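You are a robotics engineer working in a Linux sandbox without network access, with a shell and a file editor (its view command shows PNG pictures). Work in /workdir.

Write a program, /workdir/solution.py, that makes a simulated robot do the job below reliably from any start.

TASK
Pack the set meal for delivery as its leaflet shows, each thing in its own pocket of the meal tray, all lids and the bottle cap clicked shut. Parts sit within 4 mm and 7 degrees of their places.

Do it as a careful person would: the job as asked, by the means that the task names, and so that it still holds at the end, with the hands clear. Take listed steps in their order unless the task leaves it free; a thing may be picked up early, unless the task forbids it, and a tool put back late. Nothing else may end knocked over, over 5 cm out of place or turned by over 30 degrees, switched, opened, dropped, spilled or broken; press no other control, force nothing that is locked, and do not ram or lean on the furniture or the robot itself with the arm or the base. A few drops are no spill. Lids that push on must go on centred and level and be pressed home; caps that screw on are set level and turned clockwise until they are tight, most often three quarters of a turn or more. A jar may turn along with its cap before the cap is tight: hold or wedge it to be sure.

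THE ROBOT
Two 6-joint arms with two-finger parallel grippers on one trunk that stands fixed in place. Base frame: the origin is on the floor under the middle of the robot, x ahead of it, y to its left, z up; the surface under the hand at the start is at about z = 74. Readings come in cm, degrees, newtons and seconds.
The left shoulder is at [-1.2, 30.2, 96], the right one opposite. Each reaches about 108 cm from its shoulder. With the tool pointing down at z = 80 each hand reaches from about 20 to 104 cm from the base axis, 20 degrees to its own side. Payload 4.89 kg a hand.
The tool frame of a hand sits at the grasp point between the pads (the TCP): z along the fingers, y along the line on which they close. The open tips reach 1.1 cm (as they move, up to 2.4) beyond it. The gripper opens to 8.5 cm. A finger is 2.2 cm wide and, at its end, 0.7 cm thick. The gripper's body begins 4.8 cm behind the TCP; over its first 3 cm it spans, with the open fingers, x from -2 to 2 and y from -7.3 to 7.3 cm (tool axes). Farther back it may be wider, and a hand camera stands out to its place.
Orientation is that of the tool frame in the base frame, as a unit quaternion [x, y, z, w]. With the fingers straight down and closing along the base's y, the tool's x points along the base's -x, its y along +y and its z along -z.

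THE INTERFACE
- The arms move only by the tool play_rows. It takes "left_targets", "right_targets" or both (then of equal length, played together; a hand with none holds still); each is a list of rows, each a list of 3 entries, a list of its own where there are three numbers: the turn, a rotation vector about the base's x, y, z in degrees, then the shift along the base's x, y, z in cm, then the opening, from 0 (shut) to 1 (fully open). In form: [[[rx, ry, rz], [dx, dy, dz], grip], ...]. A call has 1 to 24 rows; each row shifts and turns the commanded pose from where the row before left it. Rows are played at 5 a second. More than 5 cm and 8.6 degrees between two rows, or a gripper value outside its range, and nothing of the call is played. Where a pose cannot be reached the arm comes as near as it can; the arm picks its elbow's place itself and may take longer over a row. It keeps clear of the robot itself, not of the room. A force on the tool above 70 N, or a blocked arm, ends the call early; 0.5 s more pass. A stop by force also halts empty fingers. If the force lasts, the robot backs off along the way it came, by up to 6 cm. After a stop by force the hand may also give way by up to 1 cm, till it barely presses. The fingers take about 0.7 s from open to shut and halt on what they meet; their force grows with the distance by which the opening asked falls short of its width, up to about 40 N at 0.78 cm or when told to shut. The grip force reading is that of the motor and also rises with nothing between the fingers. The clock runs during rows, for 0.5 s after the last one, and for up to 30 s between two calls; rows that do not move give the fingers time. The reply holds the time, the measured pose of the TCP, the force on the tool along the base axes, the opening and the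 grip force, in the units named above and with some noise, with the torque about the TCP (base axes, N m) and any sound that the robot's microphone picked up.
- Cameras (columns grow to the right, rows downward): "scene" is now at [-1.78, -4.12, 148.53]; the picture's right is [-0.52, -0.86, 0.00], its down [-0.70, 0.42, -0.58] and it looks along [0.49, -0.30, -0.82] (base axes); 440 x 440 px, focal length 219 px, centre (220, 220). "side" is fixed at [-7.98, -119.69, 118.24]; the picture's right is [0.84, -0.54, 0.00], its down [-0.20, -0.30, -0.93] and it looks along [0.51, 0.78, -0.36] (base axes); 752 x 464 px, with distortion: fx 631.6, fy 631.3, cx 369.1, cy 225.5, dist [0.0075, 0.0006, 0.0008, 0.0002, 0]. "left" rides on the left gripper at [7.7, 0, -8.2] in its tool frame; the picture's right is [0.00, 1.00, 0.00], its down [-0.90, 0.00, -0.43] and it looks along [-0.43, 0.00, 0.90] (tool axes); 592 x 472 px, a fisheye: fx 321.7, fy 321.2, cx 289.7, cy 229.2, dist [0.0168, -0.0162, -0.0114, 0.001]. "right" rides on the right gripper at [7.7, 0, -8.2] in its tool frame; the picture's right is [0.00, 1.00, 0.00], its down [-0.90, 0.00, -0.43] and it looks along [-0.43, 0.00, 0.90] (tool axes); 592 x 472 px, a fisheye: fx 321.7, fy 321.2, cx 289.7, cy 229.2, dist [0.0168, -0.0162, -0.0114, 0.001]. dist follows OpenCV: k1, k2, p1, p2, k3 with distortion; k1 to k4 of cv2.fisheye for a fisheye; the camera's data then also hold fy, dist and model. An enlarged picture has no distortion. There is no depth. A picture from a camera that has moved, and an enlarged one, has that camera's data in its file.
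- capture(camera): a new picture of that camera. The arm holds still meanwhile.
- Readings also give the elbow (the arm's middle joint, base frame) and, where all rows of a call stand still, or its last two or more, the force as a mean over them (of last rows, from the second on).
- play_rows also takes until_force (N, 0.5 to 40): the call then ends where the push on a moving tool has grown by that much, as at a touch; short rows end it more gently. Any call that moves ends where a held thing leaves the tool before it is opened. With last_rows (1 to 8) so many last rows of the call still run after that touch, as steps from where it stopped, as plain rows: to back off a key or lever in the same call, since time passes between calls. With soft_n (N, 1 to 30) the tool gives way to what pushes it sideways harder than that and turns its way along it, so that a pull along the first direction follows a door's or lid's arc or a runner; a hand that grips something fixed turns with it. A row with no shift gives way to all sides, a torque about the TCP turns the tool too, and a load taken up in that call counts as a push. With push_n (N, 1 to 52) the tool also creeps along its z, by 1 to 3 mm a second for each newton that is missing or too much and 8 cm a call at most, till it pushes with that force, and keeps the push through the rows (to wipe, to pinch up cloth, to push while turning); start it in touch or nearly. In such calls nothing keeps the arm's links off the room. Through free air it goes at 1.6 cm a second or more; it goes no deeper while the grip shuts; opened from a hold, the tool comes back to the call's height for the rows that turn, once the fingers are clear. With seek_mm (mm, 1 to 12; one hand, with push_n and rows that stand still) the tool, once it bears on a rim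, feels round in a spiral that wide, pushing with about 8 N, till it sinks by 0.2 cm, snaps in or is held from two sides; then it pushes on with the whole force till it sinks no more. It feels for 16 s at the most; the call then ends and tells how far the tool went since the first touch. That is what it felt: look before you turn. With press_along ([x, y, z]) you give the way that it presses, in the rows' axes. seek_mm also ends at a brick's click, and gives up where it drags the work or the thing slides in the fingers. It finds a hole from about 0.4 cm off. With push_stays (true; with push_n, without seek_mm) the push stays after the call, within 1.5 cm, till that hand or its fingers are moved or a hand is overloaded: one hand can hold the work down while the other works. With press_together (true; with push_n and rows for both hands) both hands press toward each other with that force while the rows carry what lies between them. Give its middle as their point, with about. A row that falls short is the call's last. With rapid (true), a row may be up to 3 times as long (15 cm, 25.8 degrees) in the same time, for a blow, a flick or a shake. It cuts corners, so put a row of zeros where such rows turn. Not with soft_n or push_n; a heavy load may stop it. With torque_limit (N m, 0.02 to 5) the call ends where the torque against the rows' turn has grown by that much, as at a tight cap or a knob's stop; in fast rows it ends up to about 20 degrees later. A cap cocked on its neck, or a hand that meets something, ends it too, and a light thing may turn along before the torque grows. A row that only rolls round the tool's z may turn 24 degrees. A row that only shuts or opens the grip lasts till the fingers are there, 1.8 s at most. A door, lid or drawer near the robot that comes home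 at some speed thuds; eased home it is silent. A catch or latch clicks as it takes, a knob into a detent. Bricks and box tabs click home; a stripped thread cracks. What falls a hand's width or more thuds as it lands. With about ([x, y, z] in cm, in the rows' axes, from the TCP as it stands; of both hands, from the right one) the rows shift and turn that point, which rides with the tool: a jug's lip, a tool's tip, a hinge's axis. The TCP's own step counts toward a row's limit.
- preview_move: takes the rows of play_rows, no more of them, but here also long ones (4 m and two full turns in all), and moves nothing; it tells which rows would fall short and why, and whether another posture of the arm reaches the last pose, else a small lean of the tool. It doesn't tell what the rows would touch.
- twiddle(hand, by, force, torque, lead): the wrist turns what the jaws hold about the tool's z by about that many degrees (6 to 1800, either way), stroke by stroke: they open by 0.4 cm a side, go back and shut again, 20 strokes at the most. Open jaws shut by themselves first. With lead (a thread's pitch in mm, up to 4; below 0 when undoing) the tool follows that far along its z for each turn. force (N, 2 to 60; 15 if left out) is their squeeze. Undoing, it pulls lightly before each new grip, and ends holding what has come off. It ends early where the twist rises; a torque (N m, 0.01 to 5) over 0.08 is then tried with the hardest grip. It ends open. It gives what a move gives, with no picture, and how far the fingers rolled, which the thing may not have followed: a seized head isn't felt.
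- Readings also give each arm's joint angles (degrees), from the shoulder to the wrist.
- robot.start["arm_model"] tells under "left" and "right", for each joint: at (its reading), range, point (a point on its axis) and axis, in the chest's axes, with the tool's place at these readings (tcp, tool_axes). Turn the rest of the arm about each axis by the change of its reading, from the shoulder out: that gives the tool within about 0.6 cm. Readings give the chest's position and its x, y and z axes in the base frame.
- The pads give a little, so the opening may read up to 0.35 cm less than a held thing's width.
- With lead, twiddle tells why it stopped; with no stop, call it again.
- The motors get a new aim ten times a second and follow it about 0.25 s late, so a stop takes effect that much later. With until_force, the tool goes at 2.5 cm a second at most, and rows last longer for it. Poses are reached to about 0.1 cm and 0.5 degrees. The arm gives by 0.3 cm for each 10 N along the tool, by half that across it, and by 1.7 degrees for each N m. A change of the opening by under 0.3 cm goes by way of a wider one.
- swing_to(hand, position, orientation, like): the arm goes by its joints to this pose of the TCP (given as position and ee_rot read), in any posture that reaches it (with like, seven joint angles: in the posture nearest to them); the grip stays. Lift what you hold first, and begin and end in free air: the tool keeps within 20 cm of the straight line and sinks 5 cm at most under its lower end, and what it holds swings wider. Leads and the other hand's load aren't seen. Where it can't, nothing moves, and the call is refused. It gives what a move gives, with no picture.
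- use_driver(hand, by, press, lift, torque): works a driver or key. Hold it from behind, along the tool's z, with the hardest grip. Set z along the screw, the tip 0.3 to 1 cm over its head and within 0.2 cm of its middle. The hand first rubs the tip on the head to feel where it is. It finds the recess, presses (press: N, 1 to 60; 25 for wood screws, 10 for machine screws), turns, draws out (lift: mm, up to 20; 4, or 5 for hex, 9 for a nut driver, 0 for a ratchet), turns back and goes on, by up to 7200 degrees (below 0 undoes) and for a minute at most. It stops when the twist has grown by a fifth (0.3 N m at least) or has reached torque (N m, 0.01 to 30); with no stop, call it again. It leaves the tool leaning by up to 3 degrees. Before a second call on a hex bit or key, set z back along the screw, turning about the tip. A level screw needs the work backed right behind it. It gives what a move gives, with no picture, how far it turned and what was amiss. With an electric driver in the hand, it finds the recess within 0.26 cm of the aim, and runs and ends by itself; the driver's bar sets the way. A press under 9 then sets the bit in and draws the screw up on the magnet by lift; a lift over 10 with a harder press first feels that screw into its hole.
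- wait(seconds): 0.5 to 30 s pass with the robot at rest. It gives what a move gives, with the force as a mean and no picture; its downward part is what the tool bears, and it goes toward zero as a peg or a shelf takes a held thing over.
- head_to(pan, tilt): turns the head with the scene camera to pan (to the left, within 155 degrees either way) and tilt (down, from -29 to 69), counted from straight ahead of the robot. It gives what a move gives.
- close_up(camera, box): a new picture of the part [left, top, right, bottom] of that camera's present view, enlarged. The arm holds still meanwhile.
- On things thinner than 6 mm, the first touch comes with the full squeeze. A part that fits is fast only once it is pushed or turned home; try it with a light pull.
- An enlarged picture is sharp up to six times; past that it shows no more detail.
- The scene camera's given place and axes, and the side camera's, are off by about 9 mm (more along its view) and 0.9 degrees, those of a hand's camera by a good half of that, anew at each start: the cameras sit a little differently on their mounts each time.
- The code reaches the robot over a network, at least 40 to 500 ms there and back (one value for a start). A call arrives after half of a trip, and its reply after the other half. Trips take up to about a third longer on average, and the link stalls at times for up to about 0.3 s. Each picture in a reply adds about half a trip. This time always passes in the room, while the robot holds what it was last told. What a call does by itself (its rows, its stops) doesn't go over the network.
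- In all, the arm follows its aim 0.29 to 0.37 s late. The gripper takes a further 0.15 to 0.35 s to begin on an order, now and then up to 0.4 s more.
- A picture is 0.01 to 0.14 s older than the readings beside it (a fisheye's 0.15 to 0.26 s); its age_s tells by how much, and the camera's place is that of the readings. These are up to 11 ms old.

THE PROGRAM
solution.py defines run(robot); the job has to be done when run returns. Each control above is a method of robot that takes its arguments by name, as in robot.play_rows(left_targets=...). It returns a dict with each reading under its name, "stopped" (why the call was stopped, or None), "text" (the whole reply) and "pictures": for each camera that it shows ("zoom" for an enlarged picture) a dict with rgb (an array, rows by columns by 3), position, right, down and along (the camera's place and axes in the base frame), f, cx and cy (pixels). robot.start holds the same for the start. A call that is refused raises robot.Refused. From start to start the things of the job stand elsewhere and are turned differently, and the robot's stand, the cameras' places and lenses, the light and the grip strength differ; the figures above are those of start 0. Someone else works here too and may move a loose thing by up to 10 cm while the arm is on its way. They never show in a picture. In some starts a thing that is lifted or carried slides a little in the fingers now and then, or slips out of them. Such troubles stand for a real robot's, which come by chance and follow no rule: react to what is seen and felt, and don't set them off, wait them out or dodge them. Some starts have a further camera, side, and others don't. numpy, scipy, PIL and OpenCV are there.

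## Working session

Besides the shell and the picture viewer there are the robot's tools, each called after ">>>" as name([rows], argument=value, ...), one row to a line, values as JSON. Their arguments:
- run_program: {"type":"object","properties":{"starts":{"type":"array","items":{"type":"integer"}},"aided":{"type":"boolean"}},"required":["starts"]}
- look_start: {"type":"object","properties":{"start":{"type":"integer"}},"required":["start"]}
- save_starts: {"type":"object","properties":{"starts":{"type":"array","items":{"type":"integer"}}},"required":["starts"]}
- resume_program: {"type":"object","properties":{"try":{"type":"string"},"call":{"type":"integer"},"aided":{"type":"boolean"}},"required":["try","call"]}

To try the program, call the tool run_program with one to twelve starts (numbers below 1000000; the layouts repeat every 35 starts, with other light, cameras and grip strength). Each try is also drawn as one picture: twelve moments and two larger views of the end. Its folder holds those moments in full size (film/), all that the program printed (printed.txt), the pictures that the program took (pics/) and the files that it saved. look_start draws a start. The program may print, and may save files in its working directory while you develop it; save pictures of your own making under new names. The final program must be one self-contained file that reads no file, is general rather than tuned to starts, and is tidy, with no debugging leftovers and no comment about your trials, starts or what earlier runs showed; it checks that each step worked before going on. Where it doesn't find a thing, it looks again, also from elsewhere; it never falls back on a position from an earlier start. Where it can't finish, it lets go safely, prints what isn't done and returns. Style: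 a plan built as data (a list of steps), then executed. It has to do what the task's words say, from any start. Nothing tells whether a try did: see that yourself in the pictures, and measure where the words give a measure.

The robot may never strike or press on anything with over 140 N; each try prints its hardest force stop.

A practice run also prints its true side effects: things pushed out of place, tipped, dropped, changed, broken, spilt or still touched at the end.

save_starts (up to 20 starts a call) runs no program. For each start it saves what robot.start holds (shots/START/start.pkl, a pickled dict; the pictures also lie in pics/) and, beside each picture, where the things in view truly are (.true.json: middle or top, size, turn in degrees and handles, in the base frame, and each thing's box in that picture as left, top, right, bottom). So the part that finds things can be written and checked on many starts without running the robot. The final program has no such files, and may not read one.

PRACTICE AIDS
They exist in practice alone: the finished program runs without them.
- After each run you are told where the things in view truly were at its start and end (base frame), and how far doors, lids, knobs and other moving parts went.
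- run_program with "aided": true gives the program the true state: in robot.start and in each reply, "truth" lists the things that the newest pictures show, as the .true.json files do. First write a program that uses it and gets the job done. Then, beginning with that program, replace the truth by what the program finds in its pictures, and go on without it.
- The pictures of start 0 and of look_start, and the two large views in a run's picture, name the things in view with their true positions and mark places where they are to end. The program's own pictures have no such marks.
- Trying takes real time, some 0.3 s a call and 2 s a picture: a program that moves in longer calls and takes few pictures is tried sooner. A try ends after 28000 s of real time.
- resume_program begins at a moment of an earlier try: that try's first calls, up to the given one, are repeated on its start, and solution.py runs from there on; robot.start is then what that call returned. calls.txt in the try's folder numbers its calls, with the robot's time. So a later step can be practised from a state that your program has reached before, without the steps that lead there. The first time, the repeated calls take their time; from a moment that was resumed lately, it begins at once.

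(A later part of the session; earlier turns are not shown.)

```bash
cd /workdir && sed -n 521,1040p solution.py
```

```text
    """Red over green and blue over green, as logarithms: nearly the same in light and in shade."""
    logs = np.log(np.maximum(rgb, 0) + 12.0)
    return np.stack([logs[..., 0] - logs[..., 1], logs[..., 2] - logs[..., 1]], -1)


def colour_cast(views):
    """The commonest chroma among a camera's nearly grey pixels: that of paper and walls."""
    rgb = np.vstack([cv2.blur(view.rgb, (3, 3))[::2, ::2][view.usable[::2, ::2] > 0] for view in views])
    tone = chroma(rgb[(rgb.min(1) > 120) & (rgb.max(1) < 248)])
    not_table = np.exp(10 * np.minimum(tone[:, 0] - tone[:, 1], 0.05))
    counts, *edges = np.histogram2d(*tone.T, bins=np.arange(-0.105, 0.11, 0.01), weights=not_table)
    at = np.unravel_index(ndimage.gaussian_filter(counts, 0.7).argmax(), counts.shape)
    return np.array([edge[i] + 0.005 for edge, i in zip(edges, at)])


def redness(rgb):
    return np.clip((chroma(rgb)[..., 0] - 0.12) / 0.3, 0, 1) * (chroma(rgb)[..., 1] > -0.35) * (rgb[..., 0] > 35)


def correlate(image, kernel):
    return cv2.filter2D(image.astype(np.float32), -1, kernel.astype(np.float32), borderType=cv2.BORDER_CONSTANT)


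def tamed(misfit):
    """Misfits whose squares grow only slowly beyond 1, so that stray edges count little."""
    return np.sign(misfit) * np.sqrt(np.log1p(misfit ** 2))


def peak_along(strength):
    """For each row, where it is strongest (to a fraction of a sample) and how strong; 0 if that is at an end."""
    rows, best = np.arange(len(strength)), strength.argmax(1)
    inner = np.clip(best, 1, strength.shape[1] - 2)
    before, top, after = (strength[rows, inner + k] for k in (-1, 0, 1))
    shift = np.clip(0.5 * (before - after) / np.minimum(before - 2 * top + after, -1e-6), -0.5, 0.5)
    return inner + shift, np.where(best == inner, top, 0.0)


# ---------------------------------------------------------------- the tray

@dataclass
class Tray:
    xy: np.ndarray
    yaw: float
    top: float

    def to_base(self, local):
        return local @ turn2(self.yaw).T + self.xy

    def to_local(self, xy):
        return (xy - self.xy) @ turn2(self.yaw)

    def gap(self, xy):
        return outside(self.to_local(xy), *TRAY_SIZE)

    def hull(self, margin=0.0):
        rim = self.to_base(outline(*np.add(TRAY_SIZE, 2 * margin), step=3.0)[0])
        return np.vstack([lift3(rim, self.top), lift3(rim, TABLE)])

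    def pocket(self, name):
        pocket = POCKETS[name]
        return self.to_base(np.array([pocket.x, pocket.y])), self.yaw + pocket.turn


def tray_pattern(cell):
    """Kernels that weigh the tray's red face against its pockets and surroundings, for each turn."""
    patch = Grid(np.zeros(2), 22, cell).xy
    kernels = {}
    for yaw in range(-180, 180, 4):
        local = patch @ turn2(yaw)
        edge = outside(local, *TRAY_SIZE)
        face = edge < 0
        for p in POCKETS.values():
            face &= outside((local - (p.x, p.y)) @ turn2(p.turn), p.length, p.width) > 0
        rest = ~face & (edge < 2)
        kernels[yaw] = face / face.sum() - rest / rest.sum()
    return kernels


TRAY_CELL, LEAST_TRAY_MATCH, LEAST_AGREEMENT = 0.7, 0.3, 0.28
TRAY_PATTERN = tray_pattern(TRAY_CELL)


def spot_tray(views, centre, half, top):
    """The tray's rough pose from the pattern of its red face, and how well that pattern matches (0 to 1)."""
    grid = Grid(centre, half + 22, TRAY_CELL)
    rgb, seen = (np.array(part) for part in zip(*(view.sample(lift3(grid.xy, top)) for view in views)))
    evidence = ((redness(rgb) - 0.35) * seen).sum(0) / np.maximum(seen.sum(0), 1)
    best = (None, -np.inf)
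    for yaw, kernel in TRAY_PATTERN.items():
        score = correlate(evidence, kernel)
        at = np.unravel_index(score.argmax(), score.shape)
        if score[at] > best[1]:
            best = (Tray(grid.xy[at].copy(), float(yaw), top), float(score[at]))
    return best


def tray_contour():
    """Points on the rims of the tray and of its pockets, normals that point onto the red face, and which is which."""
    points, normals = outline(*TRAY_SIZE, TRAY_CORNER + 0.3, 0.5)
    parts = [(points, -normals)]
    for p in POCKETS.values():
        points, normals = outline(p.length, p.width, 0.5, 0.4)
        parts.append((points @ turn2(p.turn).T + (p.x, p.y), normals @ turn2(p.turn).T))
    points, normals = (np.vstack(part) for part in zip(*parts))
    return points, normals, np.arange(len(points)) >= len(parts[0][0])


TRAY_POINTS, TRAY_NORMALS, ON_POCKET = tray_contour()


def tray_edges(view, tray, span):
    """Finds the tray's edges near their expected places: their contour indices, their rays, and all indices in view."""
    steps = np.linspace(-span - 0.15, span + 0.15, int((span + 0.15) / 0.02) + 1)
    away = (TRAY_NORMALS * (tray.to_local(view.place[:2]) - TRAY_POINTS)).sum(1) > 0
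    index = np.flatnonzero(ON_POCKET | away)
    lines = lift3(tray.to_base(TRAY_POINTS[index, None] + TRAY_NORMALS[index, None] * steps[:, None]), tray.top)
    rgb, seen = view.sample(lines)
    seen = seen[:, steps > -0.1].all(1)
    rise = ndimage.gaussian_filter1d(rgb[..., 0] - 0.5 * rgb[..., 1], 1.5, axis=1, order=1) / 0.04
    at, strength = peak_along(rise)
    rows = np.arange(len(index))
    face = rgb[rows, np.minimum(at.astype(int) + 6, len(steps) - 1)]
    good = seen & (strength > 25) & (redness(face) > 0.3)
    points = lines[:, 0] + (lines[:, 1] - lines[:, 0]) * at[:, None]
    return index[good], view.rays(view.project(points[good])), index[seen]


def tray_misfit(view, tray, index, rays):
    return ((tray.to_local(view.land(rays, tray.top)) - TRAY_POINTS[index]) * TRAY_NORMALS[index]).sum(1)


def fit_tray(views, tray, focus=None, mount=None, spans=(0.5, 0.25, 0.15)):
    """Refines the tray's pose, best near the point in focus, and the camera's mount if one is given.

    Returns the tray, the mount, the share of edges that agree (in the worse of its two directions), and their number.
    """
    off_focus = np.zeros(len(TRAY_POINTS)) if focus is None else length(tray.to_base(TRAY_POINTS) - focus)
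    weight = 1 / np.hypot(1, off_focus / 7)
    first = np.r_[tray.xy, tray.yaw, [] if mount is None else mount]
    centre = np.r_[first[:3], np.zeros(len(first) - 3)]
    firmness = 1.0 if focus is None else np.array([6.0, 6.0, 1.2])  # so that a few stray edges cannot shift it

    def unpack(x):
        for view in views if mount is not None else ():
            view.remount(x[3:])
        return Tray(x[:2].copy(), float(x[2]), tray.top)

    def misfits(x, edges):
        guess = unpack(x)
        return np.concatenate([tray_misfit(v, guess, index, rays) for v, (index, rays, _) in zip(views, edges)])

    def costs(x, edges, weights, span):
        return np.r_[weights * tamed(misfits(x, edges) / (0.2 * span)), firmness * (x - centre)]

    x = first
    for span in spans:
        edges = [tray_edges(view, unpack(x), span) for view in views]
        found, in_view = (np.concatenate([part[k] for part in edges]) for k in (0, 2))
        x = least_squares(costs, x, max_nfev=30, args=(edges, weight[found], span)).x
    agree = found[np.abs(misfits(x, edges)) < 0.1]
    shares = (TRAY_NORMALS[agree] ** 2).sum(0) / np.maximum((TRAY_NORMALS[in_view] ** 2).sum(0), 1)
    return unpack(x), x[3:], shares.min(), len(agree)


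# ---------------------------------------------------------------- the things

LEAST_MATCH, CLEAR_MATCH = 0.3, 0.56
LEAST_FIT, CLEAR_FIT = 0.16, 0.36
SLID_GAIN = 1.15  # a thing counts as slid in the fingers where that fits its picture so much better


@dataclass(eq=False)
class Thing:
    kind: Kind
    xy: np.ndarray
    yaw: float
    foot: float
    score: float = 1.0

    @property
    def pose(self):
        return Pose(lift3(self.xy, self.foot), turn3("z", self.yaw))

    @property
    def top(self):
        return self.foot + self.kind.height

    def hull(self, margin=0.0):
        return self.pose.carry(self.kind.corners(margin))

    def gap(self, xy):
        """Distance of points from its footprint."""
        return outside((xy - self.xy) @ turn2(self.yaw), self.kind.length, self.kind.width)


def colour_features(rgb, table_light):
    tone = chroma(rgb)
    light = np.log((rgb[..., 0] + rgb[..., 1] + rgb[..., 2] + 36) / (3 * table_light + 28))
    return np.concatenate([tone, light[..., None], (tone @ TABLE_TINT / (TABLE_TINT @ TABLE_TINT))[..., None]], -1)


def within(value, limits, softness):
    return np.clip(np.minimum(value - limits[0], limits[1] - value) / softness + 0.5, 0, 1)


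def colour_match(features, colour):
    match = (within(length(features[..., :2]), colour.saturation, 0.07)
             * within(features[..., 2], colour.light, 0.12) * within(features[..., 3], colour.tint, 0.25))
    if colour.hue:
        middle = np.mean(colour.hue)
        match = match * within(middle + wrap(bearing(features[..., :2]) - middle), colour.hue, 10.0)
    return match


def bare_table(view, tint=0.33):
    """The pixels that show nothing but the table: of its tint, and without outlines."""
    rgb = cv2.GaussianBlur(view.rgb, (0, 0), 1.0)
    clipped = view.picture["rgb"][..., 2] > 245
    rgb[..., 2] = np.where(clipped, np.maximum(rgb[..., 2], 1.7 * rgb[..., 1] - 0.7 * rgb[..., 0]), rgb[..., 2])
    features = colour_features(rgb, view.table_light)
    astray = length(features[..., :2] - features[..., 3:] * TABLE_TINT)
    slope = np.hypot(*np.gradient(features[..., 2]))
    return (features[..., 3] > tint) & (astray < 0.08) & (features[..., 2] > -1.0) & (slope < 0.022) & (view.usable > 0)


def bare_share(views, grid, tint):
    """For each cell, the share of the views of it that show bare table there."""
    votes = count = 0
    for view in views:
        bare, seen = view.read(view.plane(grid, TABLE)[0], bare_table(view, tint).astype(np.float32))
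        votes, count = votes + bare * seen, count + seen
    return votes / np.maximum(count, 1)


class Layer:
    """What several views agree on in one level plane: colours, and edges with their (doubled) direction."""

    def __init__(self, views, grid, z):
        colours, edges = (np.zeros((grid.size, grid.size, depth), np.float32) for depth in (4, 2))
        weight = np.zeros((grid.size, grid.size), np.float32)
        for view in views:
            pixels, steep = view.plane(grid, z)
            rgb, seen = view.read(pixels, view.rgb)
            trust = cv2.erode(seen.astype(np.float32), np.ones((5, 5))) * steep ** 2
            if not trust.any():
                continue
            left, top, wide, high = cv2.boundingRect((trust > 0).astype(np.uint8))
            part = np.s_[top:top + high, left:left + wide]
            rgb, trust = cv2.GaussianBlur(rgb[part], (0, 0), 0.7), trust[part]
            dx, dy = (cv2.Sobel(rgb, -1, *order, scale=1 / 8) for order in ((1, 0), (0, 1)))
            xx, yy, xy = (np.einsum("ijk,ijk->ij", a, b) for a, b in ((dx, dx), (dy, dy), (dx, dy)))
            colours[part] += colour_features(rgb, view.table_light) * trust[..., None]
            edges[part] += np.stack([xx - yy, 2 * xy], -1) * (trust / (xx + yy + 80.0))[..., None]
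            weight[part] += trust
        self.grid, self.seen = grid, weight > 1e-3
        self.colours, self.edges = (total / np.maximum(weight, 1e-4)[..., None] for total in (colours, edges))

    def match(self, face, yaws):
        """For each turn, a map of how well this face fits at each cell (0 to 1)."""
        cell = self.grid.cell
        patch = Grid(np.zeros(2), np.hypot(face.length, face.width) / 2 + 1.6, cell).xy
        coloured = colour_match(self.colours, face.colour) * self.seen
        narrow = face.width or face.length
        for yaw in yaws:
            edge = outside(patch @ turn2(yaw), face.length, face.width)
            slope = np.stack(np.gradient(edge)[::-1], -1)
            line = np.exp(-(edge / (0.8 * cell)) ** 2)
            double = heading(2 * bearing(slope)) * (line / line.sum())[..., None]
            core, halo = edge < -0.15 * narrow, (edge > min(0.5, 0.2 * narrow)) & (edge < min(1.5, 0.6 * narrow))
            crisp = sum(correlate(self.edges[..., k], double[..., k]) for k in (0, 1))
            blob = correlate(coloured, core / core.sum() - face.apart * halo / halo.sum())
            yield np.maximum(crisp, 0) ** face.crisp * np.maximum(blob, 0) ** (1 - face.crisp)


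def spot_things(views, kinds, grid, foot, allowed=True):
    """The likeliest places of things of these kinds that stand at height `foot`, best first."""
    layers = {z: Layer(views, grid, foot + z) for z in {face.z for kind in kinds for face in kind.faces}}
    bare = np.minimum(4 * bare_share(views, grid, 0.4), 1)
    found = []
    for kind in kinds:
        yaws = np.arange(0, 180, min(8.0, 60 / kind.length) if kind.width else 180)
        best, turns = np.zeros((2, grid.size, grid.size))
        for yaw, *scores in zip(yaws, *(layers[face.z].match(face, yaws) for face in kind.faces)):
            score = np.prod(scores, 0) ** (1 / len(scores)) * allowed
            turns[score > best] = yaw
            best = np.maximum(best, score)
        for _ in range(kind.count + 7):
            at = np.unravel_index(best.argmax(), best.shape)
            thing = Thing(kind, grid.xy[at].copy(), float(turns[at]), foot, float(best[at]))
            gap = thing.gap(grid.xy)
            best[gap < 1.0] = 0
            if foot == TABLE:
                thing.score *= min(0.3 + 1.4 * bare[(gap > 1.0) & (gap < 2.5)].mean(), 1)
            found.append(thing)
    return sorted(found, key=lambda thing: -thing.score)


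def choose_apart(candidates, wanted, standing, least):
    """The best candidates that make up the wanted kinds without overlapping each other or what is known to stand."""
    chosen, wanted = [], list(wanted)
    for thing in candidates:
        rim = thing.hull(-0.3)[:, :2]
        clear = all(other.gap(rim).min() > 0 and thing.gap(other.xy) > 0 for other in standing + chosen)
        if thing.kind in wanted and thing.score > least and clear:
            wanted.remove(thing.kind)
            chosen.append(thing)
    return chosen


class Trace:
    """A thing's rings as one view should show them: points, pixels, outward normals in the picture, and shading."""

    def __init__(self, view, kind, pose):
        eye, parts = pose.inverse().carry(view.place), []
        for ring in kind.rings:
            points, normals = outline(ring.length, ring.width, ring.corner + 0.1, 0.15)
            if ring.bulge:
                fan = heading(np.arange(3, 360, 6))
                points = np.vstack([points, np.sign(fan) * (ring.length / 2, ring.width / 2)])
                normals = np.vstack([normals, fan])
            points, normals = lift3(points, ring.z), lift3(normals, 0.0)
            facing = (normals * (eye - points)).sum(1) / length(eye - points)
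            above = eye[2] > ring.z
            keep = {"near": facing > 0.12, "far": above & (facing < 0.05 * ring.bulge), "all": above & (facing < 1)}
            keep = keep[ring.side]
            outward = np.cross(np.cross((0, 0, 1), normals), eye - points)
            points = points + ring.bulge * outward / length(outward)[:, None]
            parts.append((points[keep], normals[keep], np.full(keep.sum(), ring.inside if above else -ring.inside)))
        points, normals, shading = (np.concatenate(part) for part in zip(*parts))
        pixels = view.project(pose.carry(points))
        along = view.project(pose.carry(points + 0.01 * np.cross((0, 0, 1), normals))) - pixels
        across = along[:, ::-1] * (1, -1) / length(along)[:, None]
        across *= np.sign(((view.project(pose.carry(points + 0.01 * normals)) - pixels) * across).sum(1))[:, None]
        seen = ndimage.map_coordinates(view.usable, pixels.T[::-1], order=0) > 0
        self.view = view
        self.points, self.pixels, self.across, self.shading = points[seen], pixels[seen], across[seen], shading[seen]

    def offsets(self, pose):
        """How many pixels outward each point would lie with the thing in another pose."""
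        return ((self.view.project(pose.carry(self.points)) - self.pixels) * self.across).sum(1)

    def strength(self, steps):
        """How clear an edge of the right shading is (0 to 1), at these pixel steps along each normal."""
        lines = self.pixels[:, None] + self.across[:, None] * steps[:, None]
        along = self.across[:, None, ::-1] * (1, -1)
        rgb = sum(self.view.read((lines + k * along).astype(np.float32), self.view.rgb)[0] for k in (-1.5, 0, 1.5)) / 3
        slope = ndimage.gaussian_filter1d(np.sqrt(rgb + 10), 1.6, axis=1, order=1) / (steps[1] - steps[0])
        outward = slope.sum(-1) / 3 ** 0.5
        strength = np.where(self.shading[:, None] == ANY, length(slope), -self.shading[:, None] * outward).clip(0)
        return strength / (strength + 0.55)


def moved(pose, twist, pivot):
    """The pose shifted by twist[:3] and turned by twist[3:] about a point."""
    turn = Rotation.from_rotvec(twist[3:], degrees=True).as_matrix()
    return Pose(turn @ (pose.place - pivot) + pivot + twist[:3], turn @ pose.axes)


def side_weights(across):
    """One row for each side of an outline that is in view: weights that average over its points."""
    side = np.round(bearing(across) / 90).astype(int) % 4 == np.arange(4)[:, None]
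    side = side[side.sum(1) > 3]
    return side / side.sum(1, keepdims=True)


def fit_thing(views, kind, pose, freedoms, pivot=None, scopes=(1.0, 0.25)):
    """Lays a thing's rings onto the pictures' edges. Each freedom is the largest twist it may have been moved by.

    Returns its pose and how well the rings then lie on clear edges on all sides (0 to 1).
    """
    freedoms, pivot = np.array(freedoms, float), pose.place if pivot is None else pivot
    amounts = np.zeros(len(freedoms))
    for scope in scopes + (0.0, 0.0):
        guess = moved(pose, amounts @ freedoms, pivot)
        traces = [trace for trace in (Trace(view, kind, guess) for view in views) if len(trace.pixels) > 12]
        if not traces:
            return pose, 0.0
        nudged = [moved(guess, 0.01 * twist, pivot) for twist in freedoms]
        effect = 100 * np.hstack([[trace.offsets(other) for other in nudged] for trace in traces]).T
        reach, sides = np.abs(effect).max(0) * scope, side_weights(np.vstack([trace.across for trace in traces]))
        steps = np.arange(-np.ceil(reach.sum()) - 4.5, np.ceil(reach.sum()) + 4.6, 0.5)
        strength = np.vstack([trace.strength(steps) for trace in traces])
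        if scope:
            axes = [np.linspace(-scope, scope, 2 * int(min(np.ceil(r / 1.2), 20)) + 1) for r in reach]
            trials = np.stack(np.meshgrid(*axes), -1).reshape(-1, len(axes))
            some = np.searchsorted(np.cumsum(sides.mean(0)), np.arange(0.005, 1, 0.01))
            at = np.round((trials @ effect[some].T - steps[0]) * 2).astype(int)
            fits = strength[some, at].mean(1) - 0.01 * ((amounts + trials) ** 2).sum(1)
            amounts = amounts + trials[fits.argmax()]
        else:
            at, clear = peak_along(strength[:, 5:-5])
            offsets = steps[5] + at / 2
            change = least_squares(lambda d: np.r_[clear * tamed((effect @ d - offsets) / 0.5), 0.5 * (amounts + d)],
                                   np.zeros(len(amounts))).x
            amounts = amounts + change
    shares = sides @ (clear * np.exp(-(effect @ change - offsets) ** 2))
    return moved(pose, amounts @ freedoms, pivot), float(np.exp(np.log(shares + 0.01).mean()))


def fit_standing(view, thing, shift, turn):
    """The thing as this view shows it, if it stands within `shift` and `turn` of where it is believed to be."""
    kind = thing.kind
    if TABLE < thing.foot < TABLE + TRAY_TOP:
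        kind = replace(kind, rings=[ring for ring in kind.rings if ring.z > kind.sink])
    step = min(shift, 1.0)
    freedoms = [(step, 0, 0, 0, 0, 0), (0, step, 0, 0, 0, 0)] + [(0, 0, 0, 0, 0, turn)] * bool(kind.width)
    starts = Grid(np.zeros(2), shift - step, 1.6).xy.reshape(-1, 2) @ turn2(thing.yaw).T
    pose, score = max((fit_thing([view], kind, thing.pose.shifted(lift3(start, 0.0)), freedoms) for start in starts),
                      key=lambda fit: fit[1])
    return replace(thing, xy=pose.place[:2], yaw=float(bearing(pose.axes[:2, 0])), score=score)


def fills_its_place(view, thing):
    """Whether the picture hides the table all along a thing, as it does unless the thing has been moved."""
    kind = thing.kind
    axis = np.outer(np.linspace(-0.46, 0.46, 24), (kind.faces[0].length, 0))
    bare, seen = view.sample(thing.pose.carry(lift3(axis, kind.faces[0].z))[None], bare_table(view).astype(np.float32))
    return kind.see_through or (thing.score > CLEAR_FIT and (bare * seen).sum() < 1.5)


def shows_hollow(views, kind, pose):
    """Whether a thing that is believed to be in this pose shows a dull inside where its top should be."""
    circles = np.multiply.outer((0.14, 0.41), kind.length * heading(np.arange(0, 360, 15)))
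    circles = pose.carry(lift3(circles, kind.height))
    eyes = [pose.inverse().carry(view.place) for view in views]
    facing = [view for view, eye in zip(views, eyes) if eye[2] > 0.25 * length(eye)]
    reds = [np.median(view.sample(circles)[0] @ (1, -1, 0), 1).clip(1) for view in facing]
    return kind.hollow and 2 * sum(middle < 0.7 * rim for middle, rim in reds) > len(reds)


def fit_held(view, kind, pose):
    """The pose of a thing in the fingers, and its fit. It may have slid or tipped a little between the pads."""
    across, none = view.tool.axes[:, 1], np.zeros(3)
    pivot = view.tool.carry(np.array([0, 0, tip_reach(view.opening) - 0.6]))
    ahead, down = np.r_[np.cross(across, (0, 0, 1)), none], np.array([0, 0, -1.0, 0, 0, 0])
    aside, tip = np.r_[across, none], np.r_[none, across]
    turn = [(0, 0, 0, 0, 0, 2.0)] * bool(kind.width)
    firm, score = fit_thing([view], kind, pose, [0.4 * ahead, 0.3 * aside] + turn)

    def likeliest(starts, freedoms):
        fits = [fit_thing([view], kind, start, freedoms, pivot, scopes=(1.0,)) for start in starts]
        return max(fits, key=lambda fit: fit[1] - 0.04 * length(fit[0].place - pose.place)
                   - 0.6 * length(fit[0].axes[:, 2] - pose.axes[:, 2]))[0]

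    angles = range(-6, 7, 2) if kind.length > 7 else [0]
    twists = [drop * down + shift * ahead for drop in (-0.7, 0, 0.7, 1.4) for shift in (-1.6, -0.8, 0, 0.8, 1.6)]
    slid = likeliest([moved(pose, twist, pivot) for twist in twists + [angle * tip for angle in angles]],
                     [0.5 * ahead, 0.4 * down, 0.25 * aside])
    slid = likeliest([moved(slid, angle / 2 * tip, pivot) for angle in angles], [0.4 * ahead, 0.3 * down] + turn)
    all_ways = [0.5 * ahead, 0.3 * aside, 0.5 * down, 1.5 * tip] + turn
    slid, better = fit_thing([view], kind, slid, all_ways, pivot, scopes=())
    still_held = (slid.inverse() @ view.tool).carry(fingertips(view.opening))[:, 2].min() < kind.widest[1] - 0.15
    return (slid, better) if still_held and better > SLID_GAIN * score + 0.02 else (firm, score)


# ---------------------------------------------------------------- things that have fallen

FALL_RADIUS = 13.0
LEAST_SURENESS = 0.6
ON_ITS_SIDE = turn3("x", 90)


def turned_about(point, pose, turn):
    """The pose after a turn about a point, both given in its own frame."""
    return pose @ Pose(point - turn @ point, turn)


class Block:
    """Layers one above another: what several views agree on in the space over a part of the table."""
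    RISE = 0.3

    def __init__(self, views, centre, half):
        self.grid = Grid(centre, half, 0.25)
        layers = [Layer(views, self.grid, TABLE + self.RISE * k) for k in range(42)]
        self.edges = np.array([cv2.GaussianBlur(layer.edges, (0, 0), 0.7) for layer in layers])
        self.colours = np.array([layer.colours for layer in layers])
        self.seen = np.array([layer.seen for layer in layers])

    def index(self, poses, points):
        points = poses.place[:, None] + points @ poses.axes.swapaxes(1, 2)
        levels = np.round((points[..., 2] - TABLE) / self.RISE).astype(int)
        return np.clip(levels, 0, len(self.seen) - 1), *self.grid.index(points[..., :2])

    def matcher(self, kind, lying):
        """A function that tells how well a thing's faces, or its sides, fit in each of many poses (0 to 1)."""
        parts = []
        for face in kind.sides if lying else kind.faces:
            def own(flat, face=face):
                return lift3(flat, face.out) @ ON_ITS_SIDE + (0, 0, face.z) if lying else lift3(flat, face.z)

            rim, normals = outline(face.length, face.width, step=(face.length + face.width) / 14)
            margin = 0.25 * (face.width or face.length)
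            coloured = colour_match(self.colours, face.colour) * self.seen
            parts.append((face, coloured, own(rim), own(rim + normals @ turn2(90)) - own(rim),
                          own(0.6 * rim[::2]), own((rim + margin * normals)[1::2])))

        def match(poses):
            score = 1.0
            for face, coloured, rim, tangents, core, halo in parts:
                double = -heading(2 * bearing(tangents @ poses.axes.swapaxes(1, 2)))
                crisp = np.maximum((self.edges[self.index(poses, rim)] * double).sum(2).mean(1), 0)
                inner, outer = (coloured[self.index(poses, points)].mean(1) for points in (core, halo))
                blob = np.maximum(inner - 0.5 * face.apart * outer, 0.03)
                score *= crisp if kind.see_through else crisp ** face.crisp * blob ** (1 - face.crisp)
            return score ** (1 / len(parts))
        return match


def possible(kind, poses, known):
    """For each pose, whether a thing could rest so: not steeply high up, not inside another, not as a known one."""
    middle, upness = poses.place + poses.axes @ kind.middle, np.abs(poses.axes[..., 2, 2])
    lowest = (poses.place[..., 2, None] + poses.axes[..., 2, :] @ kind.corners()[::2].T).min(-1) - TABLE
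    free = (lowest > -0.6) & np.where(upness < 0.4, bool(kind.sides), (upness > 0.82) | (lowest < TRAY_TOP + 0.6))
    underside = middle[..., 2] - min(kind.height, kind.narrow) / 2
    for thing in known:
        free &= (thing.gap(middle[..., :2]) > -0.4) | (underside > thing.top - 1.0)
        if thing.kind is kind:
            free &= length(poses.place - thing.pose.place) > 1.5
    return free
```

```bash
cd /workdir && sed -n 1041,1560p solution.py
```

```text
def guess_poses(block, kind, lying, known):
    """The likeliest poses of a thing that may lean any way and rest at any height, with their matches, best first."""
    random, match = np.random.default_rng(0), block.matcher(kind, lying)
    rest, middle = (ON_ITS_SIDE, kind.middle) if lying else (np.eye(3), np.array([0, 0, kind.faces[0].z]))
    lowest = TABLE + (kind.narrow / 2 if lying else middle[2]) - 0.3
    steepest = 0.83 if kind.see_through else 0.4 if lying and kind.slender else 0.7
    tipping = np.degrees(np.arcsin(np.minimum(4.5 / np.array([kind.narrow, kind.length]), steepest)))
    low = np.r_[block.grid.centre - FALL_RADIUS, lowest, -180, -tipping[::-1]]
    high = np.r_[block.grid.centre + FALL_RADIUS, lowest + 5.5, 180, tipping[::-1]]

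    def poses_of(x):
        axes = Rotation.from_euler("ZYX", x[:, 3:], degrees=True).as_matrix() @ rest
        return Pose(x[:, :3] - axes @ middle, axes)

    def scores_of(x):
        poses = poses_of(x)
        return match(poses) * possible(kind, poses, known)

    def best_of(x):
        x = np.clip(x, low, high)
        return x[np.arange(len(x)), scores_of(x.reshape(-1, 6)).reshape(len(x), -1).argmax(1)]

    guesses = np.vstack([best_of(random.uniform(low, high, (20, 1500, 6))) for _ in range(20)])
    scale = np.r_[0.8, 0.8, 0.8, 60 / kind.length, tipping[::-1] / 3]
    for spread in np.geomspace(1.0, 0.12, 10):
        jitter = random.normal(size=(len(guesses), 60, 6)) * spread * scale
        jitter[:, 0] = 0
        guesses = best_of(guesses[:, None] + jitter)
    scores, found = scores_of(guesses), []
    for _ in range(16):
        best = scores.argmax()
        found.append((poses_of(guesses)[best], scores[best]))
        scores[length(guesses[:, :3] - guesses[best, :3]) < 0.7] = -1
    return found


def polish(views, kind, pose):
    """Lays a thing's rings onto the edges in all views, letting it shift and lean any way; returns pose and fit."""
    pivot = pose.carry(np.array([0, 0, kind.faces[0].z]))
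    shifts, turns = 0.4 * np.eye(6)[:3], np.hstack([np.zeros((3, 3)), pose.axes.T])[:3 if kind.width else 2]
    for freedoms in (shifts,) if pose.axes[2, 2] > 0.8 else (2 * shifts, 12 * turns, shifts):
        pose, _ = fit_thing(views, kind, pose, freedoms, pivot, scopes=(1.0,))
    for _ in range(2):
        pose, fit = fit_thing(views, kind, pose, np.vstack([shifts, 5 * turns]), pivot, scopes=())
    return pose, fit


def find_fallen(views, kind, centre, known):
    """The likeliest pose of a thing that has fallen about this place, and how sure that is (1 for a clear sight)."""
    block = Block(views, centre, FALL_RADIUS + kind.length / 2)
    known = [thing for thing in known if thing.gap(centre) < 1.5 * FALL_RADIUS]
    guesses, fits = guess_poses(block, kind, False, known), []
    lying = guess_poses(block, kind, True, known)[:3] if kind.sides else []
    if not kind.slender:
        guesses += [(turned_about(kind.middle, pose, turn), match)
                    for pose, match in lying for turn in turn3("y", range(0, 360, 45))]
    for guess, match in guesses:
        pose, fit = polish(views, kind, guess)
        slope = wrap(np.degrees(np.arccos(pose.axes[2, 2].clip(-1, 1))), 90)
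        if possible(kind, pose, known):
            fits.append((fit * match * np.exp(-(slope / (14 * kind.length)) ** 2), fit, pose))
    _, fit, pose = max(fits, key=lambda fit: fit[0], default=(0, 0, None))
    if kind.slender and fit / CLEAR_FIT < lying[0][1] / CLEAR_MATCH:
        return lying[0][0], lying[0][1] / CLEAR_MATCH
    if pose and shows_hollow(views, kind, pose):
        pose = turned_about(kind.middle, pose, turn3("x", 180))
    return pose, fit / CLEAR_FIT


# ---------------------------------------------------------------- the arms

ROW_SHIFT, ROW_TURN, MOST_ROWS = 4.4, 8.0, 24
STILL = (np.zeros(3), np.zeros(3))


@dataclass
class Load:
    """A thing in the hand: its pose in the tool frame, and its width between the pads."""
    kind: Kind
    pose: Pose
    span: float


class Link:
    """The robot, its newest readings and the clicks heard so far."""

    def __init__(self, robot):
        self.robot, self.reading, self.clicks = robot, robot.start, 0

    def call(self, control, **arguments):
        try:
            self.reading = getattr(self.robot, control)(**arguments)
        except self.robot.Refused as refusal:
            raise Trouble(f"{control} was refused: {refusal}") from refusal
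        self.clicks += any(word in str(self.reading.get("heard")) for word in ("snap", "click"))
        return self.reading


class Arm:
    """One arm: what it can reach, and its moves."""

    def __init__(self, link, hand):
        self.link, self.hand = link, hand
        self.mount, self.cast, self.calibrated = np.zeros(6), np.zeros(2), False
        self.bias = np.zeros(3)  # added to its readings, so that both arms agree on where things are
        self.opening, self.load = FULL_OPENING, None
        self.course = np.zeros(2)  # the way it last went over the table, as a vector no longer than 1
        self.shunned = []  # poses that it has failed to get to
        start = link.robot.start
        self.first_view = View(start, hand, self.pose)
        model = start["arm_model"][hand]
        points, axes = np.array(model["point"]) + start["chest position"], np.array(model["axis"])
        across = axes[1]
        self.base = lift3(points[0, :2], points[1, 2])
        self.upper, self.fore = (length(np.cross(points[b] - points[a], across)) for a, b in ((1, 3), (3, 4)))
        self.wrist_step = abs((points[6] - points[5]) @ axes[5])
        self.tool_length = abs((np.add(model["tcp"], start["chest position"]) - points[5]) @ axes[6])
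        self.offset = (points[5] - self.base) @ across

    @property
    def pose(self):
        reading = self.link.reading
        return Pose(self.bias + reading[self.hand + "_position"],
                    Rotation.from_quat(reading[self.hand + "_ee_rot"]).as_matrix())

    @property
    def width(self):
        return self.link.reading[self.hand + "_opening"]

    @property
    def force(self):
        reading = self.link.reading
        return np.array(reading.get(self.hand + "_mean force", reading[self.hand + "_wrist_force"]), float)

    def posture(self, pose):
        """For tool poses: the reach to spare, the last and the first joint's angles, and the joints' places."""
        along, ahead_axis = pose.axes[..., 2], pose.axes[..., 0]
        wrist = pose.place - self.tool_length * along
        radius = np.maximum(length(wrist[..., :2] - self.base[:2]), abs(self.offset) + 0.01)
        swing = bearing(wrist - self.base) - np.degrees(np.arcsin(self.offset / radius))
        out, across = lift3(heading(swing), 0.0), lift3(heading(swing + 90), 0.0)
        step = np.cross(along, across)
        step /= length(step)[..., None]
        bend = wrist - self.wrist_step * step
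        ahead, up = ((bend - self.base) * out).sum(-1), bend[..., 2] - self.base[2]
        span = np.hypot(ahead, up)
        spare = np.minimum(self.upper + self.fore - 0.3 - span, np.minimum(span - 17.0, ahead - 6.0))
        roll = np.degrees(np.arctan2((np.cross(ahead_axis, step) * along).sum(-1), -(step * ahead_axis).sum(-1)))
        rise = np.arctan2(up, ahead) + np.arccos(
            np.clip((self.upper ** 2 + span ** 2 - self.fore ** 2) / (2 * self.upper * span), -1, 1))
        elbow = self.base + self.upper * (out * np.cos(rise)[..., None] + np.multiply.outer(np.sin(rise), (0, 0, 1)))
        return spare, roll, swing, np.stack([elbow, bend - self.offset * across, bend, wrist], -2)

    def body(self, poses, opening, load):
        """The hand, the load and the arm at these tool poses, as points with their radii."""
        points, radii = hand_shape(round(opening, 1))
        if load:
            corners = load.pose.carry(load.kind.corners())
            points, radii = np.vstack([points, corners]), np.r_[radii, np.zeros(len(corners))]
        points = poses.place[..., None, :] + points @ poses.axes.swapaxes(-1, -2)
        balls = ARM_BLEND @ self.posture(poses)[3]
        return np.concatenate([points, balls], -2), np.r_[radii, np.full(len(ARM_BLEND), 6.0)]

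    def reaches(self, pose):
        spare, roll = self.posture(pose)[:2]
        return bool(spare > 0 and abs(roll) < 172)

    def within_reach(self, pose):
        """The pose, drawn toward the middle of the arm's range as far as it takes to reach it."""
        offset = lift3(pose.place[..., :2] - self.base[:2], 0.0)
        way = offset * (np.sign(58.0 - length(offset)) / length(offset))[..., None]
        for _ in range(20):
            spare = self.posture(pose)[0]
            if np.all(spare > 0):
                break
            pose = pose.shifted(way * np.where(spare > 0, 0, np.minimum(0.1 - spare, 4.0))[..., None])
        return pose

    def polar(self, pose):
        """Radius and bearing from the arm's base, the yaw that does not wind the wrist past its stop, and the lean."""
        offset, swing = pose.place[:2] - self.base[:2], self.posture(pose)[2]
        return np.array([length(offset), bearing(offset), swing + wrap(pose.yaw - swing), pose.lean])

    def strides(self, goal, stride):
        """How many rows the way to a pose takes."""
        a, b = self.polar(self.pose), self.polar(goal)
        way = np.hypot(max(a[0], b[0]) * np.radians(b[1] - a[1]), b[0] - a[0])
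        return int(np.ceil(max(way / stride, length(b[2:] - a[2:]) / 7.5, 1)))

    def arcs(self, goal, stride, bends):
        """Level ways to a pose round the arm's base, one for each (bow, swerve) by which it is bent aside."""
        start, share = self.pose, np.linspace(0, 1, self.strides(goal, stride) + 1)
        radius, angle, yaw, lean = np.linspace(self.polar(start), self.polar(goal), len(share)).T
        aside = np.multiply.outer(bends @ np.sin(np.pi * np.outer((1, 2), share)),
                                  heading(bearing(goal.place - start.place) + 90))
        offset = radius[:, None] * heading(angle) + aside
        return Pose.of(lift3(self.base[:2] + offset, goal.place[2]), yaw + bearing(offset) - angle, lean)

    def rows_through(self, poses, stride=ROW_SHIFT):
        rows, last = [], self.pose
        for pose in poses:
            shift = pose.place - last.place
            turn = Rotation.from_matrix(pose.axes @ last.axes.T).as_rotvec(degrees=True)
            count = int(np.ceil(max(length(shift) / stride, length(turn) / ROW_TURN, 1)))
            rows += [(turn / count, shift / count)] * count
            last = pose
        return rows

    def play(self, rows, **options):
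        """Plays (turn, shift) rows with the present grip, as far as the arm reaches; returns what stopped them."""
        grip = min(self.opening / FULL_OPENING, 1.0)
        rows = [[np.round(turn, 4).tolist(), np.round(shift, 4).tolist(), grip] for turn, shift in rows]
        for first in range(0, len(rows), MOST_ROWS):
            before = self.pose.place[:2]
            reply = self.link.call("play_rows", **{self.hand + "_targets": rows[first:first + MOST_ROWS]}, **options)
            shift = self.pose.place[:2] - before
            self.course = shift / max(length(shift), 5.0)
            if self.load and (self.width < self.load.span - 0.6 or "left the tool" in str(reply["stopped"])):
                name, self.load = self.load.kind.name, None
                raise Trouble(f"the {name} slipped out of the fingers")
            if reply["stopped"] or "out of reach" in reply["text"]:
                return reply["stopped"]
        return None

    def follow(self, poses, stride=ROW_SHIFT, rest=1):
        """Moves through free air and comes to rest. If it is held up, it goes back a part of the way."""
        stopped = self.play(self.rows_through(poses, stride) + [STILL] * rest)
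        if stopped or self.pose.apart(poses[-1]) > 2.0:
            self.shunned.append(poses[-1])
            passed = poses[:self.pose.apart(Pose.stack(poses)).argmin()]
            self.play(self.rows_through(passed[::-1][:8], stride))
            raise Trouble(f"the {self.hand} arm did not get through ({stopped or 'out of reach'})")

    def settle(self, goal, tolerance):
        """Moves straight to a pose nearby, and again until the joints' coarse steps leave it within the tolerance."""
        for _ in range(5):
            pose = self.pose
            turned = np.abs(Rotation.from_matrix(goal.axes @ pose.axes.T).as_rotvec(degrees=True)).max() > 0.32
            if not turned and (np.abs(goal.place - pose.place) < (tolerance, tolerance, 0.11)).all():
                return
            self.follow([goal if turned else Pose(goal.place, pose.axes)], 2.0, 0)

    def feel(self, goal, force, stride):
        """Goes straight to a pose, or until something pushes back; says whether it did."""
        return bool(self.play(self.rows_through([goal], stride), until_force=force))

    def lower(self, z, force, stride):
        return self.feel(self.pose.at_height(z), force, stride)

    def set_opening(self, opening):
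        self.opening = opening
        self.play([STILL])

    def look(self):
        reply = self.link.robot.capture(camera=self.hand)
        picture = reply["pictures"][self.hand]
        picture["position"] = self.bias + picture["position"]
        return View(reply, self.hand, self.pose, self.width, self.mount, self.cast)


# ---------------------------------------------------------------- the table and what stands on it

WORK_RADIUS = 60.0  # the meal's things are looked for within this distance of the tray
ROLLING_RANGE = 36.0  # how far a fallen thing may get
TALLEST = 26.0  # what cannot be seen through is taken to be this tall
PASS_ASIDE, PASS_ABOVE = 2.3, 1.2  # the gaps kept on the way


def convex_depth(cells):
    """Signed distance, in cells, from the border of their convex hull; positive inside."""
    hull = np.zeros(cells.shape, np.uint8)
    cv2.fillConvexPoly(hull, cv2.convexHull(np.argwhere(cells)[:, ::-1].astype(np.int32)), 1)
    return ndimage.distance_transform_edt(hull) - ndimage.distance_transform_edt(1 - hull)


class Room:
    """The tray, the meal's things, the table's outline, and the heights of all that does not belong to the meal."""

    def __init__(self, tray):
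        self.tray, self.loose, self.done, self.ignored = tray, [], [], []
        self.grid = Grid(tray.xy.copy(), 76.0, 1.0)
        self.depth = -tray.gap(self.grid.xy)
        self.set_heights(np.where(self.depth > -4, 0.0, TALLEST))

    def seat(self, step):
        """The thing of this step as it sits when packed."""
        kind, foot = KINDS[step.kind], TABLE + POCKET_FLOOR
        if step.onto:
            foot += KINDS[step.onto].height - kind.sink
        return Thing(kind, *self.tray.pocket(step.onto or step.kind), foot)

    def steps_for(self, kind):
        """The steps still to do with things of this kind, those that can be done now first."""
        steps = [step for step in PLAN if step.kind == kind.name and step not in self.done]
        return sorted(steps, key=lambda step: bool(step.onto) and Step(step.onto) not in self.done)

    @property
    def packed(self):
        return [self.seat(step) for step in self.done]

    def without(self, thing):
        """The same room, less whatever stands just where this thing does."""
        room = copy(self)
        room.ignored = self.ignored + [thing.xy]
        return room

    def set_heights(self, heights):
        """Specks among the heights may be shadows: they are passed over on the way, but forbid no grasp."""
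        self.heights = heights
        real = ndimage.binary_dilation(heights > 3, iterations=2) | ndimage.binary_opening(heights, np.ones((4, 4)))
        solid = (np.arange(TALLEST + 14)[:, None, None] <= heights) & (heights > 0) & real
        self.distances = ndimage.distance_transform_edt(~solid) - ndimage.distance_transform_edt(solid) + solid - 0.5

    def trace_table(self, views):
        """Finds how far inside the table's edge each cell lies."""
        bare = ndimage.binary_opening(bare_share(views, self.grid, 0.45) > 0.3, np.ones((2, 2)))
        labels, _ = ndimage.label(ndimage.binary_dilation(bare, iterations=2))
        table = bare & np.isin(labels, labels[bare & (self.tray.gap(self.grid.xy) < 8)])
        for thing in [self.tray] + self.loose:
            table |= thing.gap(self.grid.xy) < 0
        self.depth = convex_depth(table)

    def carve(self, views, bases):
        """Space is free where a view looks through it at the bare table, the tray or one of the meal's things."""
        free = np.zeros((int(TALLEST), self.grid.size, self.grid.size), bool)
        for view in views:
            clear = bare_table(view)
            for thing in [self.tray] + self.loose + self.packed:
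                clear |= view.silhouette(thing.hull(1.0))
            clear = cv2.erode(clear.astype(np.uint8), np.ones((5, 5)))
            for z, level in enumerate(free, 1):
                values, seen = view.read(view.plane(self.grid, TABLE + z)[0], clear)
                level |= seen & (values > 0)
        heights = np.cumprod(~free, 0).sum(0) * (self.depth > 3)
        near = self.depth > -12
        for base in bases:
            near |= length(self.grid.xy - base[:2]) < 50
        self.set_heights(np.where(convex_depth(near) > 0, heights, TALLEST))

    def strays(self, views, kind, centre):
        """The places about a point where one of a thing's colours shows on what was free table, the likeliest first."""
        grid = Grid(centre, ROLLING_RANGE, 0.5)
        for view, thing in product(views, self.solids):
            view.usable[view.silhouette(thing.hull(0.5))] = 0
        layer = Layer(views, grid, TABLE + 1.2)
        free = ((self.heights == 0) & (self.depth > 3))[self.grid.index(grid.xy)] & layer.seen
        match = np.max([colour_match(layer.colours, face.colour) for face in kind.sides[:1] or kind.faces], 0) * free
        match = ndimage.gaussian_filter(match, 0.25 * kind.narrow / grid.cell)
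        peaks = (match == ndimage.maximum_filter(match, 31)) & (match > 0.3)
        return list(grid.xy[peaks][np.argsort(-match[peaks])])

    @property
    def solids(self):
        return [thing for thing in [self.tray] + self.loose + self.packed
                if all(length(thing.xy - xy) > 0.01 for xy in self.ignored)]

    def distance(self, points):
        """How far points are from everything but the table's top."""
        cells = np.moveaxis((points - lift3(self.grid.xy[0, 0], TABLE))[..., ::-1], -1, 0)
        distance = ndimage.map_coordinates(self.distances, cells, order=1, mode="nearest")
        for thing in self.solids:
            aside, above = thing.gap(points[..., :2]), points[..., 2] - thing.top
            gap = np.where((aside > 0) & (above > 0), np.hypot(aside, above), np.maximum(aside, above))
            distance = np.minimum(distance, gap)
        return distance

    def clearance(self, arm, poses, opening, load=None):
        """For each tool pose, the least gap left by the hand, the arm and the load."""
        points, radii = arm.body(poses, opening, load)
        over_table = points[..., 2] - TABLE + np.where(radii > 0, 0.0, 1.0)
        return (np.minimum(self.distance(points), over_table) - radii).min(-1)

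    def passing_heights(self, arm, poses):
        """For each tool pose, the least height at which the hand, the arm and the load pass over everything."""
        points, radii = arm.body(poses, max(arm.opening, arm.width), arm.load)
        skyline, rise = TABLE + self.heights.astype(np.float32), -np.inf
        for thing in self.solids:
            skyline = np.maximum(skyline, (thing.gap(self.grid.xy) < 0.4) * np.float32(thing.top))
        for radius in np.unique(radii):
            reach, part = radius + PASS_ASIDE, points[..., radii == radius, :]
            widened = cv2.dilate(skyline, (length(Grid(np.zeros(2), reach, 1.0).xy) <= reach).astype(np.uint8))
            rise = np.maximum(rise, (widened[self.grid.index(part[..., :2])] + radius - part[..., 2]).max(-1))
        return poses.place[..., 2] + rise + PASS_ABOVE


# ---------------------------------------------------------------- choosing grasps and ways

HIGH = TABLE + 30.0  # the TCP's height for looking round and for waiting
LEANS = (0, 8, -8, 15, -15, 22, -22, 30, 40, 48)
RELEASE_GAP = 0.25  # between each pad and the thing when it is let go
PLACE_RISE = 4.0
NEIGHBOURHOOD = 16.0  # what stands this near to a thing may be in the way of getting at it
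CRUISE = TABLE + 10.7  # on long ways an empty hand stays above the tallest loose thing, wherever that stands


@dataclass
class Grasp:
    arm: Arm
    thing: Thing
    pose: Pose  # of the tool, in the thing's frame
    span: float
    opening: float
    cost: float

    @property
    def rise(self):
        return look_rise(self.thing.kind)


def look_rise(kind):
    """How far above its grasp the hand stops to measure a thing."""
    return max(kind.height - kind.hold + 2.0, 4.0, 0.3 * kind.length)


def grasp_pose(kind, turn, lean, along):
    """The tool's pose in a thing's frame, with the pads centred on its axis or `along` from its middle."""
    pose, tip = Pose.of((0, 0, 0), turn, lean), tip_reach(kind.span(turn))
    pad = pose.carry(box_points((-1.1, 0, tip - 3.7), (1.1, 0, tip), 0.1))
    heights = pad[:, 2] - pad[:, 2].min() + kind.hold
    touching = (heights >= kind.widest[0]) & (heights <= kind.widest[1])
    return pose.shifted(lift3((along, 0) - pad[touching, :2].mean(0), kind.hold - pad[:, 2].min()))


def symmetries(thing):
    """The thing's pose in each of the turns that leave it the same."""
    return [replace(thing, yaw=thing.yaw + turn).pose for turn in range(0, 360, 180 if thing.kind.width else 10)]


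def stance_costs(room, arm, poses, opening, rise, roomy):
    """How awkward it is to bring the hand straight down into each of these poses; infinite where it cannot be done."""
    poses = Pose.stack(poses)
    (low, roll), (high, _) = (arm.posture(poses.raised(z))[:2] for z in (0, rise))
    spare, costs = np.minimum(low, high), np.full(len(low), np.inf)
    able = (spare > 0.15) & (np.abs(roll) < 169)
    if able.any():
        gap = room.clearance(arm, poses[able], opening)
        costs[able] = (np.where(gap > -0.1, 5 * np.maximum(1 - gap / roomy, 0) ** 2, np.inf)
                       + 0.4 * np.maximum(2.0 - spare[able], 0) + 0.002 * np.abs(roll[able]))
    return costs + sum(10 * (pose.apart(poses) < 15) for pose in arm.shunned)


def best_release(room, arm, load, seat):
    """The best pose in which to set a load on a seat, and its cost."""
    seats, tool = symmetries(seat), load.pose.inverse()
    costs = stance_costs(room.without(seat), arm, [pose @ tool for pose in seats], load.span + 2 * RELEASE_GAP,
                         PLACE_RISE, 0.9 if seat.foot == TABLE else 0.25)
    return seats[costs.argmin()], costs.min()


def grasp_shapes(kind, rough):
    """The (turn, lean, along, cost) of grasps, the plainest first; rough ones will do for moving a thing nearer."""
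    reach = kind.length / 2 - 1.6
    turns = {0: 0.0, 90: 2.5} if kind.stubby else {0: 0.0}
    alongs = [0.0] if kind.length < 7 else [0.0, -0.3 * reach, 0.3 * reach]
    if rough and kind.width:
        turns |= {sign * skew: 0.15 * skew for skew in (12, 24, 36) for sign in (-1, 1)}
        alongs += [share * reach for share in (-1, -0.65, 0.65, 1)]
    shapes = [(turn, lean, along, cost + (0.06 if lean > 0 else -0.09) * lean + 0.5 * abs(along))
              for turn, cost in turns.items() for lean in LEANS for along in alongs if rough or lean <= 30]
    return sorted(shapes, key=lambda shape: shape[3])


def best_grasp(room, arms, thing, seat=None):
    """The best grasp of a thing that also lets the same hand set it on the seat, if one is given."""
    best, kind, room = None, thing.kind, room.without(thing)
    for turn, lean, along, plainness in grasp_shapes(kind, seat is None):
        if best and best.cost < plainness + 0.5:
            break
        pose, span, skew = grasp_pose(kind, turn, lean, along), kind.span(turn), np.radians(abs(wrap(turn, 90)))
        across = span / np.cos(skew) + 3.0 * np.tan(skew)
        picks = [stand @ pose for stand in symmetries(thing)]
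        for arm in arms:
            if seat and not arm.calibrated:
                continue
            cost = plainness + 0.01 * length(thing.xy - arm.base[:2]) + (0 if arm.calibrated else 3)
            options = []
            for gap, extra in ((0.7, 0.0), (0.4, 0.8)) if arm.calibrated else ((1.2, 0.0),):
                opening = min(across + 2 * gap, FULL_OPENING)
                costs = stance_costs(room, arm, picks, opening, look_rise(kind), 0.9) + extra
                if opening > across + 0.7:
                    options.append((costs.min(), opening, costs.argmin()))
            pick_cost, opening, index = min(options, default=(np.inf, 0, 0))
            cost += pick_cost
            if seat and cost < np.inf:
                cost += best_release(room, arm, Load(kind, pose.inverse(), span), seat)[1]
            if cost < (best.cost if best else np.inf):
                best = Grasp(arm, thing, thing.pose.inverse() @ picks[index], span, opening, cost)
    return best


def best_slide(room, arms, thing):
    """How to draw a flat thing over the table till it can be gripped: an arm, its pose on top, and the shift."""
    room, kind, presses = room.without(thing), thing.kind, []
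    alongs = (0, -0.33, 0.33) if kind.width else (0,)
    for yaw, lean, along in product(range(0, 360, 10), (30, 42, 54), alongs):
        pose = Pose.of((0, 0, 0), yaw, lean)
        spot = thing.xy + along * kind.length * heading(thing.yaw) + 0.2 * kind.narrow * heading(yaw)
        presses.append(pose.shifted(lift3(spot, thing.top) - pose.carry(fingertips(0)[0])))
    shifts = lift3(Grid(np.zeros(2), 14, 2.0).xy.reshape(-1, 2), 0.0) if kind.height < 4 else []
    for shift in sorted(shifts, key=length):
        way = np.outer((0, 0.25, 0.5, 0.75, 1), shift)
        if room.distance(thing.hull() + way[1:, None]).min() < 0.8:
            continue
        for arm in arms:
            costs = sum(stance_costs(room, arm, [pose.shifted(step) for pose in presses], 0.0, 2.5, 0.9)
                        for step in way[::2])
            if costs.min() < np.inf and best_grasp(room, arms, replace(thing, xy=thing.xy + 0.85 * shift[:2])):
                return arm, presses[costs.argmin()], shift
    return None


def rescue_options(kind, pose, turn):
    """Ways to grip a thing that leans or lies: the thing's pose, the tool's, and how awkward that is."""
    span = kind.span(turn)
    tips, floor = fingertips(span), pose.carry(kind.corners())[:, 2].min() + 0.1
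    if pose.axes[2, 2] > -0.7:
        spins = turn3("z", range(0, 360, 180 if kind.width else 10))
    else:  # what stands on its head is gripped as if it lay, so that it gets a quarter turn
        spins = [turn3("z", yaw) @ turn3("y", 90) @ turn3("z", spin) for yaw in range(0, 360, 20) for spin in (0, 180)]
```

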